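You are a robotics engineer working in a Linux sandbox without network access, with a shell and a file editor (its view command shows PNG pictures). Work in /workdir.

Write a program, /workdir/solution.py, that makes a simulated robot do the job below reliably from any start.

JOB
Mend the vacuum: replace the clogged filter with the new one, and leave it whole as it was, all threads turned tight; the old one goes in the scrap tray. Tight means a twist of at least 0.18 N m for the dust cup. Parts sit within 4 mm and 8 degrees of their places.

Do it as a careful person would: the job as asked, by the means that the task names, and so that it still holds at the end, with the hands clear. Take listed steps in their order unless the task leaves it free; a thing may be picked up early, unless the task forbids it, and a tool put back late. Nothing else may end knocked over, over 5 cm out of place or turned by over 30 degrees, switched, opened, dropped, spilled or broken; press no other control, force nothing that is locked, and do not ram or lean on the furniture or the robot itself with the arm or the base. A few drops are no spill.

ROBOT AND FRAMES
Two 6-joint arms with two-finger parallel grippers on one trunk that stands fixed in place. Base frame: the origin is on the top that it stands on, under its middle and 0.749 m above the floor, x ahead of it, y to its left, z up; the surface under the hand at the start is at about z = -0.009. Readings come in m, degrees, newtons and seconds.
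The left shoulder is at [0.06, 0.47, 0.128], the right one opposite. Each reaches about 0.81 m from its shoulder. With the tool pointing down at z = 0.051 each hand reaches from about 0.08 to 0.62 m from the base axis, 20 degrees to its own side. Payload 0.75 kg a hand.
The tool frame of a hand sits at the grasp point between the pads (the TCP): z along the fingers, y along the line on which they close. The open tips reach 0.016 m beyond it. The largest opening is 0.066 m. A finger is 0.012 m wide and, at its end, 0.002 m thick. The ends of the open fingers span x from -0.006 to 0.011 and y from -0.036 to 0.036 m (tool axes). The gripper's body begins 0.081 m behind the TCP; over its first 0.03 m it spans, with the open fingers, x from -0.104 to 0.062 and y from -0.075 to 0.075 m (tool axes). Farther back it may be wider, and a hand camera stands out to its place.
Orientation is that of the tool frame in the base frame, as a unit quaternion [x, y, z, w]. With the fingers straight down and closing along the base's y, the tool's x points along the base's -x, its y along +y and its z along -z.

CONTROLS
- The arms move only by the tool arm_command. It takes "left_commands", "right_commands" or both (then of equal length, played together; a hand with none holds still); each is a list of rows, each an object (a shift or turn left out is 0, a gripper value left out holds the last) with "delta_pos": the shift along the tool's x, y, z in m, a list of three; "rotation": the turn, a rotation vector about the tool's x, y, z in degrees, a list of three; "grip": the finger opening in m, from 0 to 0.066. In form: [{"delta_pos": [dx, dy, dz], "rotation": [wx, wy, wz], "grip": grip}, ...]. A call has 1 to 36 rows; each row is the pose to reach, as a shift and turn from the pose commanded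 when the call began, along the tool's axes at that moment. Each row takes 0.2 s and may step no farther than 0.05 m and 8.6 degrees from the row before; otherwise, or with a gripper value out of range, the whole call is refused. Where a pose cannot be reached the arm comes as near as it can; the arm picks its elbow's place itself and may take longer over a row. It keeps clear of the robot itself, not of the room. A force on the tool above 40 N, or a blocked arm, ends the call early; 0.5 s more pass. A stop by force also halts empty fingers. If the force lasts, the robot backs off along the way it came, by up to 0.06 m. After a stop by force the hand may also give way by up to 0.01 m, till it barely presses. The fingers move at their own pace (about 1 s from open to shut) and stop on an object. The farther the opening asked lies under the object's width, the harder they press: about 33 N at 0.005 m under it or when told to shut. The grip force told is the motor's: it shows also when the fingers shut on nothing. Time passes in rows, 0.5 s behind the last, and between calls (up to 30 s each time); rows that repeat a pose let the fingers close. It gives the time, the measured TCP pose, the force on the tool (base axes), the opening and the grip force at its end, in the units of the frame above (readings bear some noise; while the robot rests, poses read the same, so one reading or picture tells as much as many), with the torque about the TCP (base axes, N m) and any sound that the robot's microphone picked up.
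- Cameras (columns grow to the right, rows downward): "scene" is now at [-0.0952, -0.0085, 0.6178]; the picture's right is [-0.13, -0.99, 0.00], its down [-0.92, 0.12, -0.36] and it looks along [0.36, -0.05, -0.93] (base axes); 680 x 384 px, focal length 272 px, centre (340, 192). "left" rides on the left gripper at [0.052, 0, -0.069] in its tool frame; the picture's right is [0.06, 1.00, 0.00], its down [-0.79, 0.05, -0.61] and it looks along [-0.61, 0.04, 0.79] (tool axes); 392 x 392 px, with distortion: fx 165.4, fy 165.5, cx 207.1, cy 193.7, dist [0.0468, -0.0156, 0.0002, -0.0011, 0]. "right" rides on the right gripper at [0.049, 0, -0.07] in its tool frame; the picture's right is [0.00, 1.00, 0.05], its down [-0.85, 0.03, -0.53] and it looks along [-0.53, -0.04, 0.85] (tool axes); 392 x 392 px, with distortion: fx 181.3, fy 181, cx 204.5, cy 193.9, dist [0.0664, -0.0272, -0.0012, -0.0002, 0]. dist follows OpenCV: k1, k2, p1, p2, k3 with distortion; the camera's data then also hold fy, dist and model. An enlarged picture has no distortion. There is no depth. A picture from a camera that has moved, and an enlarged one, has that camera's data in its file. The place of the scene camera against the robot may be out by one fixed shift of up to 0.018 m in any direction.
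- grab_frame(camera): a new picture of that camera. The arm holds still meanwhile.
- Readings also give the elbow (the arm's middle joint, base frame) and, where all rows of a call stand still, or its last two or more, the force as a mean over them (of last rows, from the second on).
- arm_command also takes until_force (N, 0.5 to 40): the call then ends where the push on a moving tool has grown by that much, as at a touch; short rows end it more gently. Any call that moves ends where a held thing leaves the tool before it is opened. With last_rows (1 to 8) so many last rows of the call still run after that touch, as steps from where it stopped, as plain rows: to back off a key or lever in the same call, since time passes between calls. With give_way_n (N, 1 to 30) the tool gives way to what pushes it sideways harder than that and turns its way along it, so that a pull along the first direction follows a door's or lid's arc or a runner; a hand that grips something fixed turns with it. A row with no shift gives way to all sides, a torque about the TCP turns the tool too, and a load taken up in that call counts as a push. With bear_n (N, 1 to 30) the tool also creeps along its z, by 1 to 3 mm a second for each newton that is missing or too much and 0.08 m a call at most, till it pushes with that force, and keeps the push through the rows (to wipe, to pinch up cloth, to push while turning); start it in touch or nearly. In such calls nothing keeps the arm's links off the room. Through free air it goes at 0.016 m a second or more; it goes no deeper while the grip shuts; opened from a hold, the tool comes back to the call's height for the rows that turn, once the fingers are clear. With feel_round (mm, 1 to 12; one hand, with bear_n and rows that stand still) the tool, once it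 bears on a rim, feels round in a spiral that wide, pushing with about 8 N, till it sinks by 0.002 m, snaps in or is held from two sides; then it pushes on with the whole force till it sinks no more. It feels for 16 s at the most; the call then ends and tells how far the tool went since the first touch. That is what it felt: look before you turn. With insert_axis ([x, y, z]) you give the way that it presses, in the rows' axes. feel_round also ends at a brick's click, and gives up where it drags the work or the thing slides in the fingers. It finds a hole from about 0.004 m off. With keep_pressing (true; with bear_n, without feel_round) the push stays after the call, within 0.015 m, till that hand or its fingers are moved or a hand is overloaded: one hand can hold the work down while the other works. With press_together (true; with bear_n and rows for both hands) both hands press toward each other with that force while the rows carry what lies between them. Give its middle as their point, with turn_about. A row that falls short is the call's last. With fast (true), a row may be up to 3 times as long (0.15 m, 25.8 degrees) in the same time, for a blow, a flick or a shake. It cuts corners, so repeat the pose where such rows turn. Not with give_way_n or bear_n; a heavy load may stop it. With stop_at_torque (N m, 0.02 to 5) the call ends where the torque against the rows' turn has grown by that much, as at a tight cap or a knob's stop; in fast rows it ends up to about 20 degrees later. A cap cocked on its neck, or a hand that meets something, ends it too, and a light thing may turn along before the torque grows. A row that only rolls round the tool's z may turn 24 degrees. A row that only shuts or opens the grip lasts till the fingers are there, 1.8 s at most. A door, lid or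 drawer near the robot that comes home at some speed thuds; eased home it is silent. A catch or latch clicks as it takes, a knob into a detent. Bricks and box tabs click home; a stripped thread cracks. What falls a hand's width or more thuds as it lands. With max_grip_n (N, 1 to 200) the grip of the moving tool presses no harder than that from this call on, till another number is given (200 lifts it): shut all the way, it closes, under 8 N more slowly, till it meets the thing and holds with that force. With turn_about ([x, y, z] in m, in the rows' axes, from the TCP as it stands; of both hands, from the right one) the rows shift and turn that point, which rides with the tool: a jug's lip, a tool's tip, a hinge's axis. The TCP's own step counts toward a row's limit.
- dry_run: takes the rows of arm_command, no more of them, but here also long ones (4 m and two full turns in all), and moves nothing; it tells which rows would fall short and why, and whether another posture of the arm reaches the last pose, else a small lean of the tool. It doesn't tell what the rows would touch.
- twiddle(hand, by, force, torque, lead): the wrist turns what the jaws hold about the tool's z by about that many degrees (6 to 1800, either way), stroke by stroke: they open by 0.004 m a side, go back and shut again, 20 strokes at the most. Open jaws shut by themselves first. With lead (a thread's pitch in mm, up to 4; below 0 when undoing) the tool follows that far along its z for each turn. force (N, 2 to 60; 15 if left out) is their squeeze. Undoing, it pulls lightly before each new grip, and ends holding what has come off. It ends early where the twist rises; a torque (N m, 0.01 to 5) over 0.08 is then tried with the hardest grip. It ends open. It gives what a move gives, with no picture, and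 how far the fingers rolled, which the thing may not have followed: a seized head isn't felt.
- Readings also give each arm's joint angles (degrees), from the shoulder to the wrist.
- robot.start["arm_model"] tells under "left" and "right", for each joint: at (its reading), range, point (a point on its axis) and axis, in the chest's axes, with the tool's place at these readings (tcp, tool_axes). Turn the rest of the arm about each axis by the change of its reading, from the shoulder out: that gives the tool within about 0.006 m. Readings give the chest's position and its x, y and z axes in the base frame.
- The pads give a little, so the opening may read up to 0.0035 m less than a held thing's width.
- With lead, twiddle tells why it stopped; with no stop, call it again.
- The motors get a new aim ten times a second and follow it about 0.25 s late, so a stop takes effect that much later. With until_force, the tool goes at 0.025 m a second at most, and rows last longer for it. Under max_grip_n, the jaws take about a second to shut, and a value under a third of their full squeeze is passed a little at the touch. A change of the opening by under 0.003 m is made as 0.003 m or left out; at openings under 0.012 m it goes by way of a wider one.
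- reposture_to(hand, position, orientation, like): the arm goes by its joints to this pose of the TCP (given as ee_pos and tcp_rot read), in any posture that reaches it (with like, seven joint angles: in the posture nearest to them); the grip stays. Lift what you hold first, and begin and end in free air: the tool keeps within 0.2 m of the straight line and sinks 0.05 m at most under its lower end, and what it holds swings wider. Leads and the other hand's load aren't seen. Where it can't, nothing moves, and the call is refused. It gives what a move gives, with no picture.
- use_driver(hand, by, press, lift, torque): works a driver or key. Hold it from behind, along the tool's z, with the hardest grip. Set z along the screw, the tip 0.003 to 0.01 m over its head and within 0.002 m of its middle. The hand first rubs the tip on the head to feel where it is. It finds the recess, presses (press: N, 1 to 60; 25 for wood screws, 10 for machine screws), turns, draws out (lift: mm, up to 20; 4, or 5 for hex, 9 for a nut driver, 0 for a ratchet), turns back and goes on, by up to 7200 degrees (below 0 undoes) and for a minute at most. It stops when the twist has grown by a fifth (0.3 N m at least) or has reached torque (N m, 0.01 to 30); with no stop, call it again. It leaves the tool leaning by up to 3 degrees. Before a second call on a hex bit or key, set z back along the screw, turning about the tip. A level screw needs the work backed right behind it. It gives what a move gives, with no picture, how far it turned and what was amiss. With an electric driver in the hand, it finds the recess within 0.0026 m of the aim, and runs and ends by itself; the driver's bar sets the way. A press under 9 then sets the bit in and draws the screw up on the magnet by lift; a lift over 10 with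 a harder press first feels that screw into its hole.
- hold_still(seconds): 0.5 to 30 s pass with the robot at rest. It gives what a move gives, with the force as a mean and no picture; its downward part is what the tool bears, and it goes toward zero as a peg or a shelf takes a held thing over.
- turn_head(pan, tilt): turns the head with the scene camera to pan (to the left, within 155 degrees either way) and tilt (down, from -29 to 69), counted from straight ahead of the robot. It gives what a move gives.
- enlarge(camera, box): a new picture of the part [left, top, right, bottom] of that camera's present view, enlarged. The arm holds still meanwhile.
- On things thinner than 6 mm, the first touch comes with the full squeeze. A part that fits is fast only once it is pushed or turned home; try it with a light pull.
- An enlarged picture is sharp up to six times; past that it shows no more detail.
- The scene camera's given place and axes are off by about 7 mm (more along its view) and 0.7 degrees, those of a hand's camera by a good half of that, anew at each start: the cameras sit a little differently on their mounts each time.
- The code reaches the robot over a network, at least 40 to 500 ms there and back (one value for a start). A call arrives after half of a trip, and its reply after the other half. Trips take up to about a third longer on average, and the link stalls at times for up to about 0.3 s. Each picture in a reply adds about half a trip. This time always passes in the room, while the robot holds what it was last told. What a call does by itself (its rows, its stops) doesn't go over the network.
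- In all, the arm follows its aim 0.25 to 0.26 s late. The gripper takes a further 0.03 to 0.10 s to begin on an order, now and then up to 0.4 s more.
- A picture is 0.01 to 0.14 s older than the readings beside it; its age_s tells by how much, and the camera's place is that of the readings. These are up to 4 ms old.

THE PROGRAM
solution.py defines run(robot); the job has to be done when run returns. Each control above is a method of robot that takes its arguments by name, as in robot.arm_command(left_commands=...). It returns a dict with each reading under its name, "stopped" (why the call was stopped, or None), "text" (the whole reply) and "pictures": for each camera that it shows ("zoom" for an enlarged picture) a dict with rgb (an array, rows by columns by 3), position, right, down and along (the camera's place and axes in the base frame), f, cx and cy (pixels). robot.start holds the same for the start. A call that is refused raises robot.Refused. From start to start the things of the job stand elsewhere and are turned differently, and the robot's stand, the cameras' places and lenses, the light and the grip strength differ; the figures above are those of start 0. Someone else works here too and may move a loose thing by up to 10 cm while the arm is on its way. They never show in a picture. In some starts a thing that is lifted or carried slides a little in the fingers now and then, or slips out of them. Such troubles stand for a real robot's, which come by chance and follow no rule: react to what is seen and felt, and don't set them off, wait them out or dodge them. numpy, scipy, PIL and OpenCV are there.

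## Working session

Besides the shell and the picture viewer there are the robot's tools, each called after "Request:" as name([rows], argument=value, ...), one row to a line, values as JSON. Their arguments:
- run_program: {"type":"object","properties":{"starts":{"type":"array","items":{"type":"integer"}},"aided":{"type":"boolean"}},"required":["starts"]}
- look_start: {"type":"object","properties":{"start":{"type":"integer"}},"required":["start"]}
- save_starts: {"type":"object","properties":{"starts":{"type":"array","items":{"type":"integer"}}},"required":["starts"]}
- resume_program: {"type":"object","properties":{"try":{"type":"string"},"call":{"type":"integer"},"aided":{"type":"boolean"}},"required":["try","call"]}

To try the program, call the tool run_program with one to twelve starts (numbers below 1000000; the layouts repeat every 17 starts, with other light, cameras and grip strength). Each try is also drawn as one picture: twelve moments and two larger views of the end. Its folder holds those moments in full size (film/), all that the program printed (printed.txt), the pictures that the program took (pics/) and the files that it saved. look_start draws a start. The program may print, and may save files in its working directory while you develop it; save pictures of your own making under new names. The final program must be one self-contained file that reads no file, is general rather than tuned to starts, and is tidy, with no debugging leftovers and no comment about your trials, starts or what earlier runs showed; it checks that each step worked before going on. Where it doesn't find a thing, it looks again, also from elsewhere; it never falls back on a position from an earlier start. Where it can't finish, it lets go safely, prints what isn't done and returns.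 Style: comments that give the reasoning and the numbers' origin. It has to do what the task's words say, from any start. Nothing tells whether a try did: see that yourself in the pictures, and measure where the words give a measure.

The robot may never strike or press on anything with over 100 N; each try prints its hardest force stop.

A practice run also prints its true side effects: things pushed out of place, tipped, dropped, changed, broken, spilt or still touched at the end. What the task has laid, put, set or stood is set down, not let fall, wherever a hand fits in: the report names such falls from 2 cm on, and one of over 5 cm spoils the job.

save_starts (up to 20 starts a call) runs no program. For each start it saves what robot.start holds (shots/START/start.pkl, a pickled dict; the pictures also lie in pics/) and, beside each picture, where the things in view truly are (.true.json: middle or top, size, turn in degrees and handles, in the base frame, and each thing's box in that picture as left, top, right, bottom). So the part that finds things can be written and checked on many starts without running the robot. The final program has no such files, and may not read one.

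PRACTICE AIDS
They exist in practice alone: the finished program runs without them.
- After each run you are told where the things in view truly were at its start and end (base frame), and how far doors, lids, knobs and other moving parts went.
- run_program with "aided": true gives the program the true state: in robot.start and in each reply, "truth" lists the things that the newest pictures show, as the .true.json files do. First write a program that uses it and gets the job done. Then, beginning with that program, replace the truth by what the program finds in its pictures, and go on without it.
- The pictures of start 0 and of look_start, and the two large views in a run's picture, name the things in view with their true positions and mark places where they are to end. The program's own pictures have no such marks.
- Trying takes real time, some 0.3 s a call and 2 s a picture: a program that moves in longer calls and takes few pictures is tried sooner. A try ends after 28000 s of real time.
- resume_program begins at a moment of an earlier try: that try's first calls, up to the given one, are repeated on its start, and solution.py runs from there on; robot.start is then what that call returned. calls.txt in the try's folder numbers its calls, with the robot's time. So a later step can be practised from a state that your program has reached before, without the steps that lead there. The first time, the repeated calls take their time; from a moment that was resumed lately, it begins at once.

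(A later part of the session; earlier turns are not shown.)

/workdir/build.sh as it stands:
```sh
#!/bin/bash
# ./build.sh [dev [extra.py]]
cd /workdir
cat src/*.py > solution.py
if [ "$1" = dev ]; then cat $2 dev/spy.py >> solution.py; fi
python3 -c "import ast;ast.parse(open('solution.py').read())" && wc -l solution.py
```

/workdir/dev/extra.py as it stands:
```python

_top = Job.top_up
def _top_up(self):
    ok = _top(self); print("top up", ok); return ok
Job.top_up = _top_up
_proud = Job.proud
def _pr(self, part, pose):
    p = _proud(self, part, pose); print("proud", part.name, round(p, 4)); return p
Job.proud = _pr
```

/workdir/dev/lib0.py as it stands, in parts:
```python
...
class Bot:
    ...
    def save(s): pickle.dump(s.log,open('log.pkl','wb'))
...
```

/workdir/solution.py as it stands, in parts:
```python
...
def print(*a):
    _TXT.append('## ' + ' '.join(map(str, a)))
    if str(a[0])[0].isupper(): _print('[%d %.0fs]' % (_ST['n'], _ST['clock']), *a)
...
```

Request:
run_program(starts=[104,105,107,111,112,103], aided=true)

```text
start 104: the program ran to its end; ended at 392 s after 217 calls; force stops 0; side effects: none; picture: runs/050_start104/film.png
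truly, at the start (base frame, m): vacuum body middle [0.174, -0.064, 0.04], turned -87.0 degrees; new filter middle [0.072, -0.117, 0.016], turned 15.0 degrees; steel filter cage middle [0.174, -0.064, 0.112], turned -87.0 degrees; dust cup middle [0.174, -0.064, 0.132], turned 39.0 degrees; clogged filter middle [0.174, -0.064, 0.105], turned -87.0 degrees; scrap tray inside top [0.437, 0.265, -0.005], turned -130.0 degrees; vacuum leaflet middle [0.39, -0.083, 0.119], turned -102.0 degrees; scrap tray middle [0.437, 0.265, 0.005], turned -130.0 degrees
truly, at the end (base frame, m): vacuum body middle [0.177, -0.066, 0.04], turned -86.0 degrees; new filter middle [0.072, -0.117, 0.016], turned 15.0 degrees; steel filter cage middle [0.024, -0.221, 0.014], turned -89.0 degrees; dust cup middle [0.162, -0.224, 0.046], turned 166.0 degrees; clogged filter middle [0.177, -0.065, 0.105], turned -85.0 degrees; scrap tray inside top [0.437, 0.265, -0.005], turned -130.0 degrees; vacuum leaflet middle [0.39, -0.083, 0.119], turned -102.0 degrees; scrap tray middle [0.437, 0.265, 0.005], turned -130.0 degrees
[100 186s] Slid 0.0296
[123 225s] Trouble: the dust cup slid in the fingers.
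[217 392s] Not done: take the cage off; take the clogged filter off; fit the new filter; fit the cage; fit the dust cup; turn the dust cup tight; put the clogged filter in the scrap tray; leave the vacuum in its place.

start 105: the program ran to its end; ended at 403 s after 233 calls; force stops 0; side effects: none; picture: runs/050_start105/film.png
truly, at the start (base frame, m): vacuum body middle [0.316, -0.107, 0.041], turned -144.0 degrees; new filter middle [0.491, -0.3, 0.016], turned 160.0 degrees; steel filter cage middle [0.316, -0.107, 0.113], turned -144.0 degrees; dust cup middle [0.316, -0.107, 0.131], turned -144.0 degrees; clogged filter middle [0.316, -0.107, 0.106], turned -144.0 degrees; scrap tray inside top [0.198, 0.318, -0.005], turned -126.0 degrees; vacuum leaflet middle [0.529, 0.063, 0.124], turned -91.0 degrees; scrap tray middle [0.198, 0.318, 0.005], turned -126.0 degrees
truly, at the end (base frame, m): vacuum body middle [0.32, -0.108, 0.041], turned -143.0 degrees; new filter middle [0.491, -0.3, 0.016], turned 160.0 degrees; steel filter cage middle [0.181, -0.201, 0.015], turned 169.0 degrees; dust cup middle [0.321, -0.24, 0.046], turned 20.0 degrees; clogged filter middle [0.32, -0.108, 0.106], turned -141.0 degrees; scrap tray inside top [0.198, 0.318, -0.005], turned -126.0 degrees; scrap tray middle [0.198, 0.318, 0.005], turned -126.0 degrees
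[112 198s] Slid 0.0298
[135 234s] Trouble: the dust cup slid in the fingers.
[233 403s] Not done: take the cage off; take the clogged filter off; fit the new filter; fit the cage; fit the dust cup; turn the dust cup tight; put the clogged filter in the scrap tray; leave the vacuum in its place.

start 107: the program ran to its end; ended at 390 s after 223 calls; force stops 0; side effects: none; picture: runs/050_start107/film.png
truly, at the start (base frame, m): vacuum body middle [0.362, -0.136, 0.042], turned -52.0 degrees; new filter middle [0.333, -0.333, 0.021], turned 89.0 degrees; steel filter cage middle [0.362, -0.136, 0.104], turned -52.0 degrees; dust cup middle [0.362, -0.136, 0.122], turned 95.0 degrees; clogged filter middle [0.362, -0.136, 0.098], turned -52.0 degrees; scrap tray inside top [0.241, 0.288, 0.003], turned -73.0 degrees; scrap tray middle [0.241, 0.288, 0.013], turned -73.0 degrees; vacuum leaflet middle [0.54, 0.112, 0.122], turned -75.0 degrees
truly, at the end (base frame, m): vacuum body middle [0.362, -0.135, 0.042], turned -50.0 degrees; new filter middle [0.333, -0.333, 0.021], turned 89.0 degrees; steel filter cage middle [0.255, -0.257, 0.019], turned -122.0 degrees; dust cup middle [0.419, -0.258, 0.046], turned 168.0 degrees; clogged filter middle [0.363, -0.135, 0.098], turned -51.0 degrees; scrap tray inside top [0.241, 0.288, 0.003], turned -73.0 degrees; scrap tray middle [0.241, 0.288, 0.013], turned -73.0 degrees
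[114 194s] Slid 0.0215
[134 222s] Trouble: the dust cup slid in the fingers.
[223 390s] Not done: take the cage off; take the clogged filter off; fit the new filter; fit the cage; fit the dust cup; turn the dust cup tight; put the clogged filter in the scrap tray; leave the vacuum in its place.

start 111: the program ran to its end; ended at 493 s after 277 calls; force stops 0; side effects: none; picture: runs/050_start111/film.png
truly, at the start (base frame, m): vacuum body middle [0.259, -0.031, 0.039], turned -55.0 degrees; new filter middle [0.19, -0.461, 0.017], turned 54.0 degrees; steel filter cage middle [0.259, -0.031, 0.102], turned -55.0 degrees; dust cup middle [0.259, -0.031, 0.118], turned -55.0 degrees; clogged filter middle [0.259, -0.031, 0.096], turned -55.0 degrees; scrap tray inside top [0.359, 0.288, 0.0], turned -96.0 degrees; vacuum leaflet middle [0.517, -0.146, 0.121], turned -100.0 degrees; scrap tray middle [0.359, 0.288, 0.009], turned -96.0 degrees
truly, at the end (base frame, m): vacuum body middle [0.211, -0.116, 0.039], turned -54.0 degrees; new filter middle [0.264, -0.461, 0.017], turned 53.0 degrees; steel filter cage middle [0.079, -0.195, 0.016], turned -72.0 degrees; dust cup middle [0.222, -0.236, 0.043], turned 60.0 degrees; clogged filter middle [0.211, -0.116, 0.096], turned -51.0 degrees; scrap tray inside top [0.359, 0.288, 0.0], turned -96.0 degrees; scrap tray middle [0.359, 0.288, 0.009], turned -96.0 degrees
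[168 279s] Slid 0.0237
[189 326s] Trouble: the dust cup slid in the fingers.
[277 493s] Not done: take the cage off; take the clogged filter off; fit the new filter; fit the cage; fit the dust cup; turn the dust cup tight; put the clogged filter in the scrap tray; leave the vacuum in its place.

start 112: the program ran to its end; ended at 464 s after 285 calls; force stops 0; side effects: none; picture: runs/050_start112/film.png
truly, at the start (base frame, m): vacuum body middle [0.321, -0.26, 0.043], turned -95.0 degrees; new filter middle [0.407, -0.326, 0.019], turned -140.0 degrees; steel filter cage middle [0.321, -0.26, 0.114], turned -95.0 degrees; dust cup middle [0.321, -0.26, 0.132], turned -95.0 degrees; clogged filter middle [0.321, -0.26, 0.107], turned -95.0 degrees; scrap tray inside top [0.134, 0.255, -0.001], turned -90.0 degrees; scrap tray middle [0.134, 0.255, 0.009], turned -90.0 degrees
truly, at the end (base frame, m): vacuum body middle [0.309, -0.198, 0.043], turned -96.0 degrees; new filter middle [0.407, -0.326, 0.019], turned -140.0 degrees; steel filter cage middle [0.12, -0.253, 0.018], turned -132.0 degrees; dust cup middle [0.282, -0.338, 0.049], turned -14.0 degrees; clogged filter middle [0.31, -0.198, 0.107], turned -95.0 degrees; scrap tray inside top [0.134, 0.255, -0.001], turned -90.0 degrees; scrap tray middle [0.134, 0.255, 0.009], turned -90.0 degrees
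[162 244s] Slid 0.0241
[190 285s] Trouble: the dust cup slid in the fingers.
[285 464s] Not done: take the cage off; take the clogged filter off; fit the new filter; fit the cage; fit the dust cup; turn the dust cup tight; put the clogged filter in the scrap tray; leave the vacuum in its place.

start 103: the program ran to its end; ended at 457 s after 235 calls; force stops 0; side effects: none; picture: runs/050_start103/film.png
truly, at the start (base frame, m): vacuum body middle [0.204, -0.076, 0.048], turned -118.0 degrees; new filter middle [0.153, -0.208, 0.023], turned 69.0 degrees; steel filter cage middle [0.204, -0.076, 0.12], turned -118.0 degrees; dust cup middle [0.204, -0.076, 0.139], turned -118.0 degrees; clogged filter middle [0.204, -0.076, 0.113], turned -118.0 degrees; scrap tray inside top [0.115, 0.217, 0.003], turned -89.0 degrees; vacuum leaflet middle [0.353, 0.049, 0.129], turned -79.0 degrees; scrap tray middle [0.115, 0.217, 0.012], turned -89.0 degrees
truly, at the end (base frame, m): vacuum body middle [0.198, -0.079, 0.048], turned -119.0 degrees; new filter middle [0.153, -0.208, 0.023], turned 69.0 degrees; steel filter cage middle [0.264, -0.279, 0.022], turned -177.0 degrees; dust cup middle [0.044, -0.157, 0.053], turned 27.0 degrees; clogged filter middle [0.198, -0.079, 0.113], turned -121.0 degrees; scrap tray inside top [0.115, 0.217, 0.003], turned -89.0 degrees; scrap tray middle [0.115, 0.217, 0.012], turned -89.0 degrees; vacuum leaflet middle [0.353, 0.049, 0.129], turned -79.0 degrees
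[109 218s] Slid 0.0268
[135 261s] Trouble: the dust cup slid in the fingers.
[235 457s] Not done: take the cage off; take the clogged filter off; fit the new filter; fit the cage; fit the dust cup; turn the dust cup tight; put the clogged filter in the scrap tray; leave the vacuum in its place.
```

```bash
cd /workdir; ./build.sh; wc -l solution.py; grep -n -i -E "spy|hook|debug|truth|pickle|open\(|imwrite|savefig|\.save\(|TODO|trial|start [0-9]" solution.py | head -30; python -m pyflakes solution.py 2>/dev/null | head; python -c "import ast;ast.parse(open('solution.py').read());print('ok')"; diff solution.py /tmp/solution_049.py
```

```text
2006 solution.py
2006 solution.py
ok
814,817d813
<     def has_slid(self, grasped):
<         """Whether the load has slid so far from how it was grasped that little but the fingertips are left on it."""
<         return length(self.hold.foot - grasped.foot) > 0.012
< 
1584c1580
<         if arm.has_slid(grasped):
---
>         if length(arm.hold.foot - grasped.foot) > 0.012:  # only the fingertips would be left on its wall
1778d1773
<         grasped = worker.hold
1782,1784d1776
<         if worker.has_slid(grasped) and not self.plan.retrying:  # the way back is shorter than that to the table
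<             self.insert(part)
<             raise Trouble(f"the {part.name} slid in the fingers")
1830c1822
<         """Carry the worker's load over the body, aim it there, press it into its seat and let it go."""
---
>         """Carry the worker's load over the body, aim it there and press it into its seat."""
1849,1850d1840
<         self.restack(self.stack + [part])
<         self.release(worker)
1862a1853,1854
>             self.restack(self.stack + [part])
>             self.release(worker)
```

Request:
run_program(starts=[352,353,354,355,356,357,358,359,360,361,362,363])

```text
start 352: the program ran to its end; ended at 974 s after 497 calls; force stops 0; side effects: none; picture: runs/051_start352/film.png
truly, at the start (base frame, m): vacuum body middle [0.1, -0.079, 0.039], turned -136.0 degrees; new filter middle [0.079, -0.186, 0.018], turned -82.0 degrees; steel filter cage middle [0.1, -0.079, 0.103], turned -136.0 degrees; dust cup middle [0.1, -0.079, 0.12], turned -35.0 degrees; scrap tray inside top [0.215, 0.225, 0.0], turned -131.0 degrees; vacuum leaflet middle [0.345, -0.17, 0.125], turned -131.0 degrees; scrap tray middle [0.215, 0.225, 0.009], turned -131.0 degrees
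truly, at the end (base frame, m): vacuum body middle [0.1, -0.08, 0.039], turned -139.0 degrees; new filter middle [0.099, -0.08, 0.096], turned 172.0 degrees; steel filter cage middle [0.099, -0.08, 0.103], turned -137.0 degrees; dust cup middle [0.1, -0.08, 0.119], turned -107.0 degrees; clogged filter middle [0.207, 0.211, 0.021], turned 165.0 degrees; scrap tray inside top [0.216, 0.224, 0.0], turned -131.0 degrees; vacuum leaflet middle [0.345, -0.17, 0.125], turned -131.0 degrees; scrap tray middle [0.216, 0.224, 0.009], turned -131.0 degrees
Trouble: the dust cup has been moved.

start 353: the program ran to its end; ended at 692 s after 441 calls; force stops 0; side effects: none; picture: runs/051_start353/film.png
truly, at the start (base frame, m): vacuum body middle [0.316, -0.323, 0.039], turned -59.0 degrees; new filter middle [0.235, -0.501, 0.016], turned -126.0 degrees; steel filter cage middle [0.316, -0.323, 0.105], turned -59.0 degrees; dust cup middle [0.316, -0.323, 0.123], turned 53.0 degrees; clogged filter middle [0.316, -0.323, 0.098], turned -59.0 degrees; scrap tray inside top [0.109, 0.276, -0.003], turned -134.0 degrees; scrap tray middle [0.109, 0.276, 0.007], turned -134.0 degrees
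truly, at the end (base frame, m): vacuum body middle [0.315, -0.322, 0.039], turned -59.0 degrees; new filter middle [0.315, -0.322, 0.098], turned -6.0 degrees; steel filter cage middle [0.315, -0.322, 0.105], turned -57.0 degrees; dust cup middle [0.315, -0.322, 0.122], turned 49.0 degrees; clogged filter middle [0.105, 0.269, 0.02], turned -65.0 degrees; scrap tray inside top [0.109, 0.274, -0.003], turned -134.0 degrees; scrap tray middle [0.109, 0.274, 0.007], turned -134.0 degrees

start 354: the program ran to its end; ended at 762 s after 411 calls; force stops 0; side effects: none; picture: runs/051_start354/film.png
truly, at the start (base frame, m): vacuum body middle [0.135, -0.243, 0.044], turned -81.0 degrees; new filter middle [0.088, -0.278, 0.021], turned 104.0 degrees; steel filter cage middle [0.135, -0.243, 0.112], turned -81.0 degrees; dust cup middle [0.135, -0.243, 0.13], turned -81.0 degrees; clogged filter middle [0.135, -0.243, 0.106], turned -81.0 degrees; scrap tray inside top [0.272, 0.273, 0.002], turned -92.0 degrees; vacuum leaflet middle [0.482, -0.267, 0.121], turned -97.0 degrees; scrap tray middle [0.272, 0.273, 0.012], turned -92.0 degrees
truly, at the end (base frame, m): vacuum body middle [0.137, -0.246, 0.044], turned -79.0 degrees; steel filter cage middle [0.137, -0.245, 0.112], turned -71.0 degrees; dust cup middle [0.137, -0.246, 0.13], turned -101.0 degrees; clogged filter middle [0.273, 0.274, 0.025], turned -109.0 degrees; scrap tray inside top [0.273, 0.273, 0.002], turned -92.0 degrees; vacuum leaflet middle [0.482, -0.267, 0.121], turned -97.0 degrees; scrap tray middle [0.273, 0.273, 0.012], turned -92.0 degrees

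start 355: the program ran to its end; ended at 798 s after 459 calls; force stops 0; side effects: none; picture: runs/051_start355/film.png
truly, at the start (base frame, m): vacuum body middle [0.46, -0.122, 0.036], turned -179.0 degrees; new filter middle [0.253, -0.272, 0.013], turned -160.0 degrees; steel filter cage middle [0.46, -0.122, 0.102], turned -179.0 degrees; dust cup middle [0.46, -0.122, 0.12], turned -139.0 degrees; clogged filter middle [0.46, -0.122, 0.096], turned -179.0 degrees; scrap tray inside top [0.175, -0.075, -0.005], turned 139.0 degrees; scrap tray middle [0.175, -0.075, 0.004], turned 139.0 degrees; vacuum leaflet middle [0.648, -0.067, 0.115], turned -97.0 degrees
truly, at the end (base frame, m): vacuum body middle [0.459, -0.129, 0.036], turned 179.0 degrees; new filter middle [0.459, -0.129, 0.096], turned -57.0 degrees; steel filter cage middle [0.46, -0.129, 0.102], turned 173.0 degrees; dust cup middle [0.459, -0.129, 0.119], turned -156.0 degrees; clogged filter middle [0.172, -0.078, 0.017], turned 135.0 degrees; scrap tray inside top [0.175, -0.074, -0.005], turned 139.0 degrees

start 356: the program ran to its end; ended at 809 s after 439 calls; force stops 0; side effects: none; picture: runs/051_start356/film.png
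truly, at the start (base frame, m): vacuum body middle [0.298, -0.003, 0.042], turned -81.0 degrees; new filter middle [0.286, -0.196, 0.02], turned -50.0 degrees; steel filter cage middle [0.298, -0.003, 0.108], turned -81.0 degrees; dust cup middle [0.298, -0.003, 0.126], turned 6.0 degrees; clogged filter middle [0.298, -0.003, 0.102], turned -81.0 degrees; scrap tray inside top [0.109, 0.183, 0.001], turned -89.0 degrees; vacuum leaflet middle [0.519, -0.044, 0.127], turned -100.0 degrees; scrap tray middle [0.109, 0.183, 0.011], turned -89.0 degrees
truly, at the end (base frame, m): vacuum body middle [0.296, -0.006, 0.042], turned -80.0 degrees; new filter middle [0.296, -0.006, 0.102], turned -52.0 degrees; steel filter cage middle [0.297, -0.006, 0.108], turned -83.0 degrees; dust cup middle [0.296, -0.006, 0.125], turned 66.0 degrees; clogged filter middle [0.109, 0.181, 0.024], turned -3.0 degrees; scrap tray inside top [0.109, 0.181, 0.001], turned -89.0 degrees

start 357: the program ran to its end; ended at 735 s after 420 calls; force stops 0; side effects: none; picture: runs/051_start357/film.png
truly, at the start (base frame, m): vacuum body middle [0.078, 0.271, 0.038], turned 139.0 degrees; new filter middle [0.064, 0.133, 0.015], turned -154.0 degrees; steel filter cage middle [0.078, 0.271, 0.108], turned 139.0 degrees; dust cup middle [0.078, 0.271, 0.127], turned -139.0 degrees; clogged filter middle [0.078, 0.271, 0.101], turned 139.0 degrees; scrap tray inside top [0.081, -0.281, -0.005], turned 94.0 degrees; scrap tray middle [0.081, -0.281, 0.005], turned 94.0 degrees
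truly, at the end (base frame, m): vacuum body middle [0.078, 0.271, 0.038], turned 140.0 degrees; new filter middle [0.079, 0.272, 0.101], turned -165.0 degrees; steel filter cage middle [0.078, 0.271, 0.108], turned 127.0 degrees; dust cup middle [0.078, 0.271, 0.126], turned -80.0 degrees; clogged filter middle [0.068, -0.272, 0.019], turned -159.0 degrees; scrap tray inside top [0.081, -0.279, -0.005], turned 94.0 degrees; scrap tray middle [0.081, -0.279, 0.005], turned 94.0 degrees

start 358: the program ran to its end; ended at 766 s after 437 calls; force stops 0; side effects: none; picture: runs/051_start358/film.png
truly, at the start (base frame, m): vacuum body middle [0.204, -0.076, 0.048], turned -118.0 degrees; new filter middle [0.153, -0.208, 0.023], turned 69.0 degrees; steel filter cage middle [0.204, -0.076, 0.12], turned -118.0 degrees; dust cup middle [0.204, -0.076, 0.139], turned -118.0 degrees; clogged filter middle [0.204, -0.076, 0.113], turned -118.0 degrees; scrap tray inside top [0.115, 0.217, 0.003], turned -89.0 degrees; vacuum leaflet middle [0.353, 0.049, 0.129], turned -79.0 degrees; scrap tray middle [0.115, 0.217, 0.012], turned -89.0 degrees
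truly, at the end (base frame, m): vacuum body middle [0.198, -0.078, 0.048], turned -120.0 degrees; new filter middle [0.197, -0.078, 0.113], turned 3.0 degrees; steel filter cage middle [0.197, -0.079, 0.12], turned -134.0 degrees; dust cup middle [0.198, -0.078, 0.139], turned -94.0 degrees; clogged filter middle [0.111, 0.218, 0.027], turned -149.0 degrees; scrap tray inside top [0.115, 0.217, 0.003], turned -89.0 degrees; scrap tray middle [0.115, 0.217, 0.012], turned -89.0 degrees; vacuum leaflet middle [0.353, 0.049, 0.129], turned -79.0 degrees
Trouble: the new filter is not where it was.

start 359: the program ran to its end; ended at 652 s after 396 calls; force stops 0; side effects: none; picture: runs/051_start359/film.png
truly, at the start (base frame, m): vacuum body middle [0.174, -0.064, 0.04], turned -87.0 degrees; new filter middle [0.072, -0.117, 0.016], turned 15.0 degrees; steel filter cage middle [0.174, -0.064, 0.112], turned -87.0 degrees; dust cup middle [0.174, -0.064, 0.132], turned 39.0 degrees; scrap tray inside top [0.437, 0.265, -0.005], turned -130.0 degrees; vacuum leaflet middle [0.39, -0.083, 0.119], turned -102.0 degrees; scrap tray middle [0.437, 0.265, 0.005], turned -130.0 degrees
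truly, at the end (base frame, m): vacuum body middle [0.176, -0.062, 0.04], turned -88.0 degrees; new filter middle [0.176, -0.062, 0.105], turned 27.0 degrees; steel filter cage middle [0.176, -0.062, 0.112], turned -90.0 degrees; dust cup middle [0.176, -0.062, 0.131], turned 56.0 degrees; clogged filter middle [0.425, 0.261, 0.02], turned -33.0 degrees; scrap tray inside top [0.437, 0.265, -0.005], turned -130.0 degrees; vacuum leaflet middle [0.39, -0.083, 0.119], turned -102.0 degrees; scrap tray middle [0.437, 0.265, 0.005], turned -130.0 degrees

start 360: the program ran to its end; ended at 914 s after 473 calls; force stops 0; side effects: none; picture: runs/051_start360/film.png
truly, at the start (base frame, m): vacuum body middle [0.316, -0.107, 0.041], turned -144.0 degrees; new filter middle [0.491, -0.3, 0.016], turned 160.0 degrees; steel filter cage middle [0.316, -0.107, 0.113], turned -144.0 degrees; dust cup middle [0.316, -0.107, 0.131], turned -144.0 degrees; clogged filter middle [0.316, -0.107, 0.106], turned -144.0 degrees; scrap tray inside top [0.198, 0.318, -0.005], turned -126.0 degrees; vacuum leaflet middle [0.529, 0.063, 0.124], turned -91.0 degrees; scrap tray middle [0.198, 0.318, 0.005], turned -126.0 degrees
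truly, at the end (base frame, m): vacuum body middle [0.32, -0.109, 0.041], turned -144.0 degrees; new filter middle [0.321, -0.109, 0.106], turned -106.0 degrees; steel filter cage middle [0.321, -0.11, 0.113], turned -167.0 degrees; dust cup middle [0.32, -0.109, 0.131], turned -157.0 degrees; clogged filter middle [0.196, 0.318, 0.02], turned -133.0 degrees; scrap tray inside top [0.198, 0.318, -0.005], turned -126.0 degrees; scrap tray middle [0.198, 0.318, 0.005], turned -126.0 degrees
Trouble: the dust cup slid in the fingers.

start 361: the program ran to its end; ended at 725 s after 425 calls; force stops 0; side effects: none; picture: runs/051_start361/film.png
truly, at the start (base frame, m): vacuum body middle [0.232, -0.108, 0.047], turned -89.0 degrees; new filter middle [0.371, 0.039, 0.023], turned 118.0 degrees; steel filter cage middle [0.232, -0.108, 0.118], turned -89.0 degrees; dust cup middle [0.232, -0.108, 0.137], turned -11.0 degrees; scrap tray inside top [0.301, 0.373, 0.003], turned -76.0 degrees; vacuum leaflet middle [0.524, 0.115, 0.129], turned -80.0 degrees; scrap tray middle [0.301, 0.373, 0.013], turned -76.0 degrees
truly, at the end (base frame, m): vacuum body middle [0.232, -0.109, 0.047], turned -89.0 degrees; new filter middle [0.232, -0.109, 0.111], turned 137.0 degrees; steel filter cage middle [0.231, -0.109, 0.118], turned -87.0 degrees; dust cup middle [0.232, -0.109, 0.137], turned 70.0 degrees; clogged filter middle [0.303, 0.365, 0.027], turned 32.0 degrees; scrap tray inside top [0.303, 0.373, 0.003], turned -76.0 degrees; scrap tray middle [0.303, 0.373, 0.013], turned -76.0 degrees

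start 362: the program ran to its end; ended at 688 s after 353 calls; force stops 0; side effects: none; picture: runs/051_start362/film.png
truly, at the start (base frame, m): vacuum body middle [0.362, -0.136, 0.042], turned -52.0 degrees; new filter middle [0.333, -0.333, 0.021], turned 89.0 degrees; steel filter cage middle [0.362, -0.136, 0.104], turned -52.0 degrees; dust cup middle [0.362, -0.136, 0.122], turned 95.0 degrees; clogged filter middle [0.362, -0.136, 0.098], turned -52.0 degrees; scrap tray inside top [0.241, 0.288, 0.003], turned -73.0 degrees; vacuum leaflet middle [0.54, 0.112, 0.122], turned -75.0 degrees; scrap tray middle [0.241, 0.288, 0.013], turned -73.0 degrees
truly, at the end (base frame, m): vacuum body middle [0.362, -0.135, 0.042], turned -52.0 degrees; new filter middle [0.362, -0.135, 0.098], turned -179.0 degrees; steel filter cage middle [0.363, -0.136, 0.104], turned -37.0 degrees; dust cup middle [0.362, -0.135, 0.121], turned 145.0 degrees; clogged filter middle [0.242, 0.289, 0.024], turned -51.0 degrees; scrap tray inside top [0.242, 0.287, 0.003], turned -73.0 degrees; scrap tray middle [0.242, 0.287, 0.013], turned -73.0 degrees

start 363: the program ran to its end; ended at 607 s after 355 calls; force stops 0; side effects: none; picture: runs/051_start363/film.png
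truly, at the start (base frame, m): vacuum body middle [0.215, -0.2, 0.043], turned -71.0 degrees; new filter middle [0.377, -0.047, 0.02], turned -23.0 degrees; steel filter cage middle [0.215, -0.2, 0.113], turned -71.0 degrees; dust cup middle [0.215, -0.2, 0.133], turned 43.0 degrees; clogged filter middle [0.215, -0.2, 0.107], turned -71.0 degrees; scrap tray inside top [0.264, 0.463, -0.001], turned -65.0 degrees; scrap tray middle [0.264, 0.463, 0.009], turned -65.0 degrees
truly, at the end (base frame, m): vacuum body middle [0.215, -0.2, 0.043], turned -71.0 degrees; new filter middle [0.215, -0.2, 0.107], turned -32.0 degrees; steel filter cage middle [0.215, -0.199, 0.113], turned -61.0 degrees; dust cup middle [0.215, -0.2, 0.132], turned 111.0 degrees; clogged filter middle [0.26, 0.455, 0.023], turned -149.0 degrees; scrap tray inside top [0.265, 0.463, -0.001], turned -65.0 degrees; scrap tray middle [0.265, 0.463, 0.009], turned -65.0 degrees
```

```bash
cd /workdir; for s in 352 353 354 355 356 357 358 359 360 361 362 363; do echo "== $s"; cat runs/051_start$s/printed.txt; done; ls runs/051_start354 runs/051_start354/film; ls runs/051_start354/pics | tail -20; tail -30 runs/051_start354/calls.txt | cut -c1-220
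```

```text
== 352
Trouble: the dust cup has been moved.
== 353
== 354
== 355
== 356
== 357
== 358
Trouble: the new filter is not where it was.
== 359
== 360
Trouble: the dust cup slid in the fingers.
== 361
== 362
== 363
runs/051_start354:
calls.txt
film
film.png
pics
printed.txt
solution.py

runs/051_start354/film:
00_0s.png
01_23s.png
02_46s.png
03_70s.png
04_117s.png
05_173s.png
06_258s.png
07_373s.png
08_511s.png
09_604s.png
10_697s.png
11_762s.png
430_zoom.json
430_zoom.png
431_zoom.json
431_zoom.png
433_scene.json
433_scene.png
435_zoom.json
435_zoom.png
437_zoom.json
437_zoom.png
440_zoom.json
440_zoom.png
443_zoom.json
443_zoom.png
445_zoom.json
445_zoom.png
446_zoom.json
446_zoom.png
454_zoom.json
454_zoom.png
382 706.8 s arm_command
383 709.0 s arm_command
384 711.6 s arm_command
385 712.8 s arm_command
386 713.1 s enlarge
387 713.4 s enlarge
388 720.1 s arm_command
389 720.4 s grab_frame
390 727.2 s arm_command
391 727.5 s enlarge
392 730.9 s arm_command
393 731.2 s enlarge
394 732.5 s arm_command
395 735.1 s arm_command
396 735.3 s enlarge
397 737.2 s arm_command
398 739.8 s arm_command
399 740.0 s enlarge
400 743.0 s arm_command
401 743.3 s enlarge
402 743.7 s enlarge
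403 746.0 s arm_command
404 747.6 s arm_command
405 748.6 s arm_command
406 749.6 s arm_command
407 750.6 s arm_command
408 752.7 s arm_command
409 756.7 s arm_command
410 757.0 s enlarge
411 762.0 s arm_command
```

View /workdir/runs/051_start354/film.png

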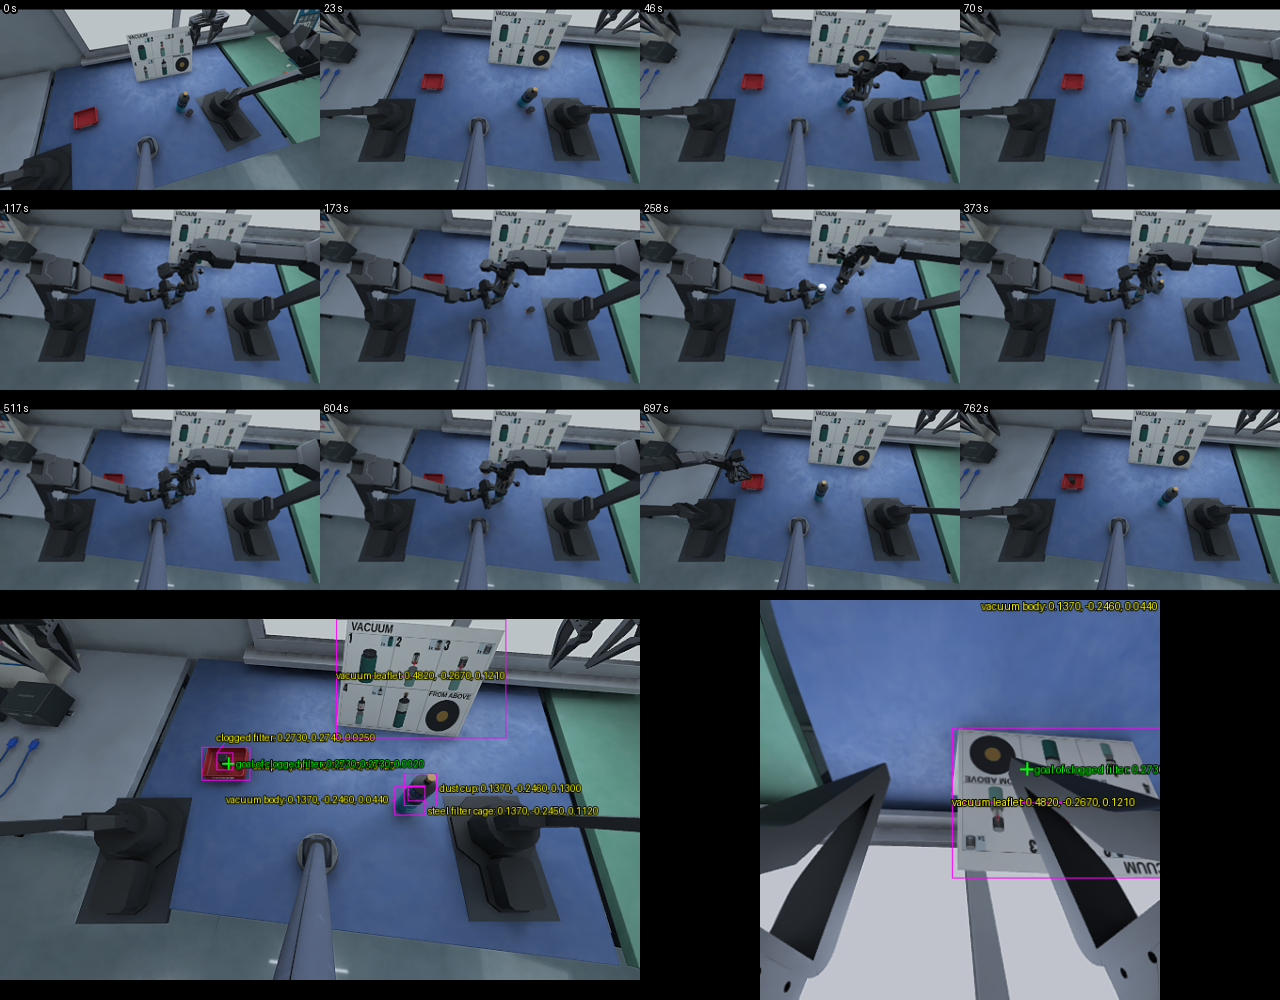

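```bash
cd /workdir; cmp solution.py runs/051_start354/solution.py && echo same; python - <<'E'
import glob,os
from PIL import Image, ImageDraw
fs=sorted(glob.glob('runs/051_start354/pics/*.png'))
print(len(fs))
sel=[f for f in fs if 170<=int(os.path.basename(f)[:3])<=350]
print(len(sel))
step=max(1,len(sel)//40+1)
sel=sel[::step][:40]
W=Image.new('RGB',(8*200,5*200))
for i,f in enumerate(sel):
    im=Image.open(f).convert('RGB'); im.thumbnail((200,200))
    ImageDraw.Draw(im).text((2,2),os.path.basename(f),fill=(255,255,0))
    W.paste(im,((i%8)*200,(i//8)*200))
W.save('/tmp/m354.png')
E
```

```text
same
124
59
```

View /tmp/m354.png

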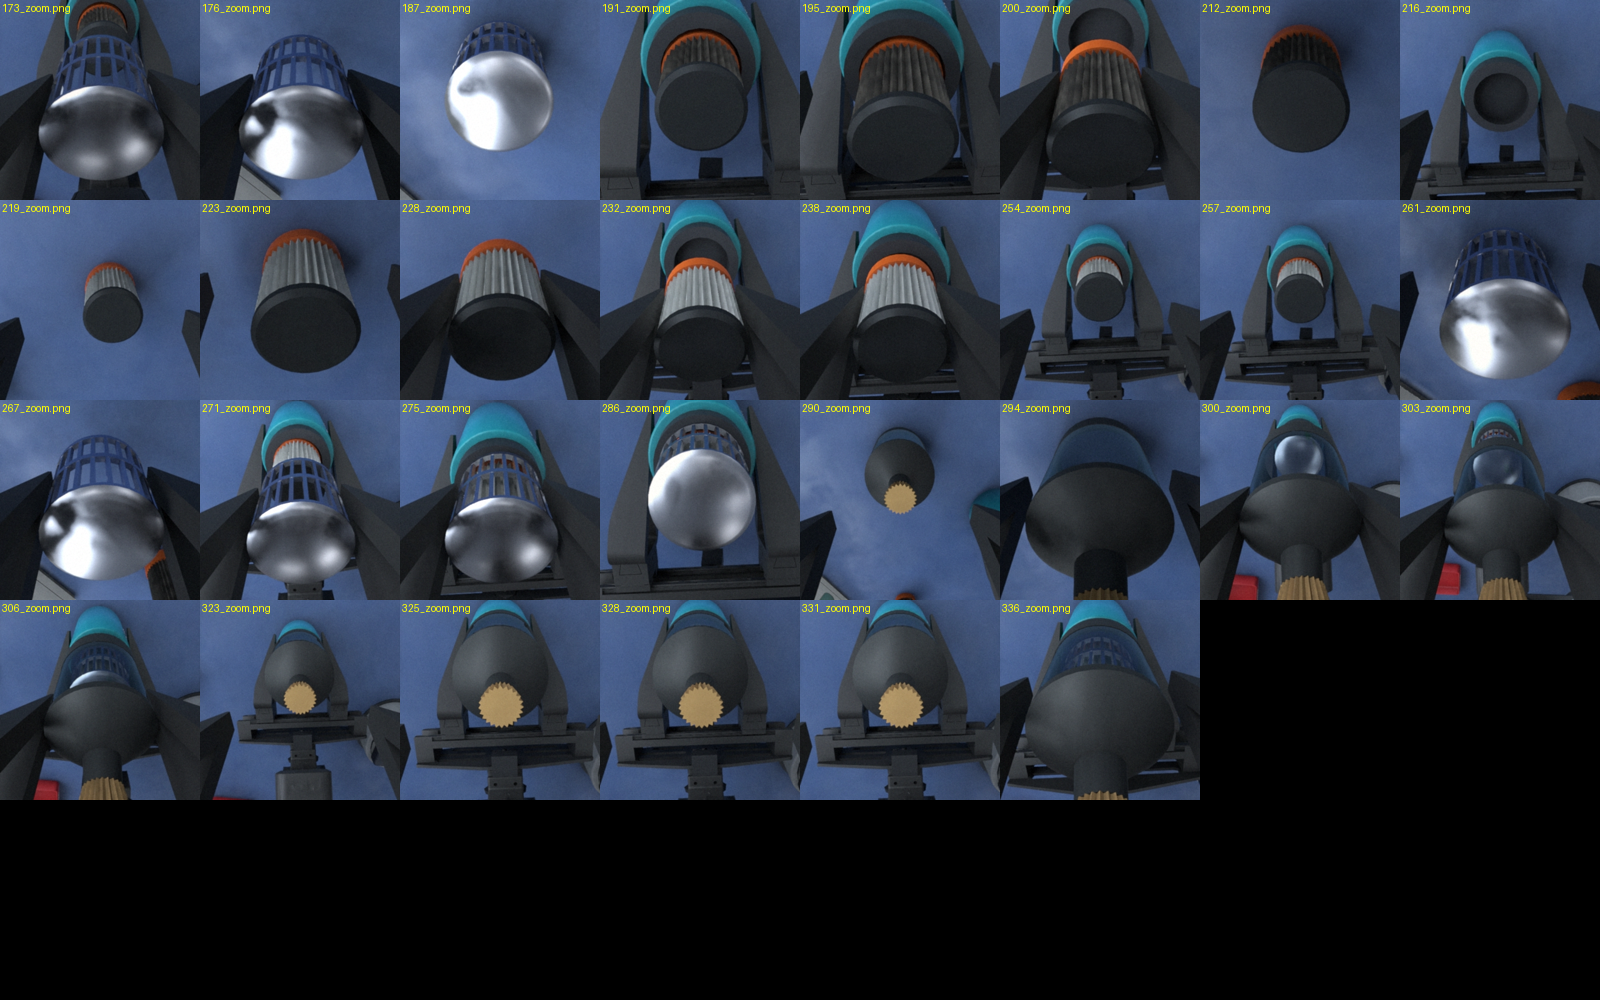

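Request:
run_program(starts=[364,365,366,367,368])

```text
start 364: the program ran to its end; ended at 902 s after 435 calls; force stops 0; side effects: none; picture: runs/052_start364/film.png
truly, at the start (base frame, m): vacuum body middle [0.056, -0.216, 0.045], turned -33.0 degrees; new filter middle [0.238, -0.402, 0.022], turned 95.0 degrees; steel filter cage middle [0.056, -0.216, 0.115], turned -33.0 degrees; dust cup middle [0.056, -0.216, 0.133], turned -33.0 degrees; scrap tray inside top [0.221, 0.177, 0.002], turned -128.0 degrees; vacuum leaflet middle [0.439, -0.233, 0.123], turned -100.0 degrees; scrap tray middle [0.221, 0.177, 0.012], turned -128.0 degrees
truly, at the end (base frame, m): vacuum body middle [0.055, -0.217, 0.045], turned -32.0 degrees; new filter middle [0.056, -0.217, 0.108], turned 158.0 degrees; steel filter cage middle [0.056, -0.217, 0.115], turned -36.0 degrees; dust cup middle [0.055, -0.217, 0.133], turned -16.0 degrees; clogged filter middle [0.209, 0.166, 0.025], turned -103.0 degrees; scrap tray inside top [0.221, 0.177, 0.002], turned -128.0 degrees; vacuum leaflet middle [0.439, -0.233, 0.123], turned -100.0 degrees; scrap tray middle [0.221, 0.177, 0.012], turned -128.0 degrees

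start 365: the program ran to its end; ended at 844 s after 488 calls; force stops 0; side effects: none; picture: runs/052_start365/film.png
truly, at the start (base frame, m): vacuum body middle [0.136, -0.286, 0.035], turned -172.0 degrees; new filter middle [0.166, 0.082, 0.013], turned -111.0 degrees; steel filter cage middle [0.136, -0.286, 0.102], turned -172.0 degrees; dust cup middle [0.136, -0.286, 0.119], turned -172.0 degrees; clogged filter middle [0.136, -0.286, 0.095], turned -172.0 degrees; scrap tray inside top [0.313, 0.34, -0.006], turned -109.0 degrees; scrap tray middle [0.313, 0.34, 0.004], turned -109.0 degrees
truly, at the end (base frame, m): vacuum body middle [0.136, -0.288, 0.035], turned -159.0 degrees; new filter middle [0.136, -0.287, 0.095], turned -64.0 degrees; steel filter cage middle [0.136, -0.288, 0.102], turned -150.0 degrees; dust cup middle [0.136, -0.288, 0.119], turned -120.0 degrees; clogged filter middle [0.308, 0.331, 0.017], turned -158.0 degrees; scrap tray inside top [0.314, 0.34, -0.006], turned -109.0 degrees; scrap tray middle [0.314, 0.34, 0.004], turned -109.0 degrees
Trouble: the vacuum is not where it was.

start 366: the program ran to its end; ended at 765 s after 443 calls; force stops 0; side effects: none; picture: runs/052_start366/film.png
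truly, at the start (base frame, m): vacuum body middle [0.259, -0.031, 0.039], turned -55.0 degrees; new filter middle [0.19, -0.461, 0.017], turned 54.0 degrees; steel filter cage middle [0.259, -0.031, 0.102], turned -55.0 degrees; dust cup middle [0.259, -0.031, 0.118], turned -55.0 degrees; clogged filter middle [0.259, -0.031, 0.096], turned -55.0 degrees; scrap tray inside top [0.358, 0.288, 0.0], turned -96.0 degrees; vacuum leaflet middle [0.517, -0.146, 0.121], turned -100.0 degrees; scrap tray middle [0.358, 0.288, 0.009], turned -96.0 degrees
truly, at the end (base frame, m): vacuum body middle [0.255, -0.033, 0.039], turned -54.0 degrees; new filter middle [0.255, -0.033, 0.096], turned 155.0 degrees; steel filter cage middle [0.256, -0.032, 0.102], turned -55.0 degrees; dust cup middle [0.255, -0.033, 0.118], turned -83.0 degrees; clogged filter middle [0.358, 0.283, 0.021], turned -106.0 degrees; scrap tray inside top [0.36, 0.287, 0.0], turned -96.0 degrees; scrap tray middle [0.36, 0.287, 0.009], turned -96.0 degrees

start 367: the program ran to its end; ended at 827 s after 458 calls; force stops 0; side effects: none; picture: runs/052_start367/film.png
truly, at the start (base frame, m): vacuum body middle [0.321, -0.26, 0.043], turned -95.0 degrees; new filter middle [0.407, -0.326, 0.019], turned -140.0 degrees; steel filter cage middle [0.321, -0.26, 0.114], turned -95.0 degrees; dust cup middle [0.321, -0.26, 0.132], turned -95.0 degrees; clogged filter middle [0.321, -0.26, 0.107], turned -95.0 degrees; scrap tray inside top [0.134, 0.255, -0.001], turned -90.0 degrees; scrap tray middle [0.134, 0.255, 0.009], turned -90.0 degrees; vacuum leaflet middle [0.498, -0.051, 0.123], turned -79.0 degrees
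truly, at the end (base frame, m): vacuum body middle [0.321, -0.26, 0.043], turned -96.0 degrees; new filter middle [0.322, -0.26, 0.107], turned -111.0 degrees; steel filter cage middle [0.322, -0.26, 0.114], turned -109.0 degrees; dust cup middle [0.321, -0.26, 0.132], turned -58.0 degrees; clogged filter middle [0.131, 0.252, 0.023], turned -96.0 degrees; scrap tray inside top [0.135, 0.254, -0.001], turned -90.0 degrees; scrap tray middle [0.135, 0.254, 0.009], turned -90.0 degrees

start 368: the program ran to its end; ended at 801 s after 450 calls; force stops 0; side effects: none; picture: runs/052_start368/film.png
truly, at the start (base frame, m): vacuum body middle [0.306, -0.255, 0.04], turned -122.0 degrees; new filter middle [0.286, -0.068, 0.017], turned -24.0 degrees; steel filter cage middle [0.306, -0.255, 0.108], turned -122.0 degrees; dust cup middle [0.306, -0.255, 0.126], turned -45.0 degrees; clogged filter middle [0.306, -0.255, 0.101], turned -122.0 degrees; scrap tray inside top [0.258, 0.075, -0.003], turned 166.0 degrees
truly, at the end (base frame, m): vacuum body middle [0.306, -0.256, 0.04], turned -122.0 degrees; new filter middle [0.306, -0.256, 0.101], turned -41.0 degrees; steel filter cage middle [0.306, -0.257, 0.108], turned -125.0 degrees; dust cup middle [0.306, -0.256, 0.126], turned -129.0 degrees; clogged filter middle [0.26, 0.085, 0.021], turned -107.0 degrees; scrap tray inside top [0.259, 0.074, -0.003], turned 166.0 degrees
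```

```bash
cd /workdir; python - <<'E'
import glob,os
from PIL import Image, ImageDraw
for run in ['051_start352','051_start358','051_start360','052_start365']:
    fs=sorted(glob.glob(f'runs/{run}/pics/*.png'))
    print(run,len(fs))
    n=len(fs); c=15; s=128
    W=Image.new('RGB',(c*s,((n+c-1)//c)*s))
    for i,f in enumerate(fs):
        im=Image.open(f).convert('RGB'); im.thumbnail((s,s))
        ImageDraw.Draw(im).text((2,2),os.path.basename(f)[:5],fill=(255,255,0))
        W.paste(im,((i%c)*s,(i//c)*s))
    W.save(f'/tmp/m_{run}.png')
E
grep -n -E "has been moved|is not where it was|slid in the fingers" solution.py; grep -n -i -E "0\.33|tight" solution.py
```

```text
051_start352 163
051_start358 123
051_start360 125
052_start365 143
906:            raise Trouble(f"the {part.name} is not where it was")
1579:            raise Trouble(f"the {part.name} has been moved")
1586:            raise Trouble(f"the {part.name} slid in the fingers")
1784:            raise Trouble(f"the {part.name} slid in the fingers")
1942:            raise Trouble("the scrap tray is not where it was")
6:tight. The old filter is then stood in the scrap tray. A vacuum that had to be
236:                                                    ("orange", 20, 28, 0.3), ("red", 0, 32, 0.33))}
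1414:TIGHT_MM, LOOSE_MM = 80, 84  # the cup's foot when screwed home, and when resting on the thread's start
1417:TIGHT_READING = 0.33
1438:        self.cup = Part("dust cup", CUP, grasp_mm=48, seat_mm=TIGHT_MM)
1664:        return max(0.056, TIGHT_MM * self.vacuum.mm - 0.018)
1676:        movable = self.cup.seat_mm == TIGHT_MM  # it is carried by its cup
1869:    def tighten(self):
1870:        """Screw the cup on stroke by stroke, pressing lightly, and see that it got tight at the thread's end."""
1879:            # The free thread takes about 0.03 N m. The stop is set short of tight, because it acts late.
1885:            raise Trouble("the dust cup does not get tight")
1887:        cup.seat_mm = TIGHT_MM
1890:        proud = self.on_body(TIGHT_MM).foot[2] - self.cup_level
1897:        """Turn on in small steps until two readings in a row say tight, then a little more. True if it got tight."""
1899:        while len(torques) < 9 and min(torques[-2:]) < TIGHT_READING:
1900:            worker.twist(1.5 if torques[-1] > TIGHT_READING else 3)
1902:        tight = min(torques[-2:]) >= TIGHT_READING
1904:            if tight and worker.reading("torque")[2] < HOME_READING:
1907:        return tight
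1996:        steps += [("turn the dust cup tight", self.tighten), ("put the clogged filter in the scrap tray", self.scrap),
```

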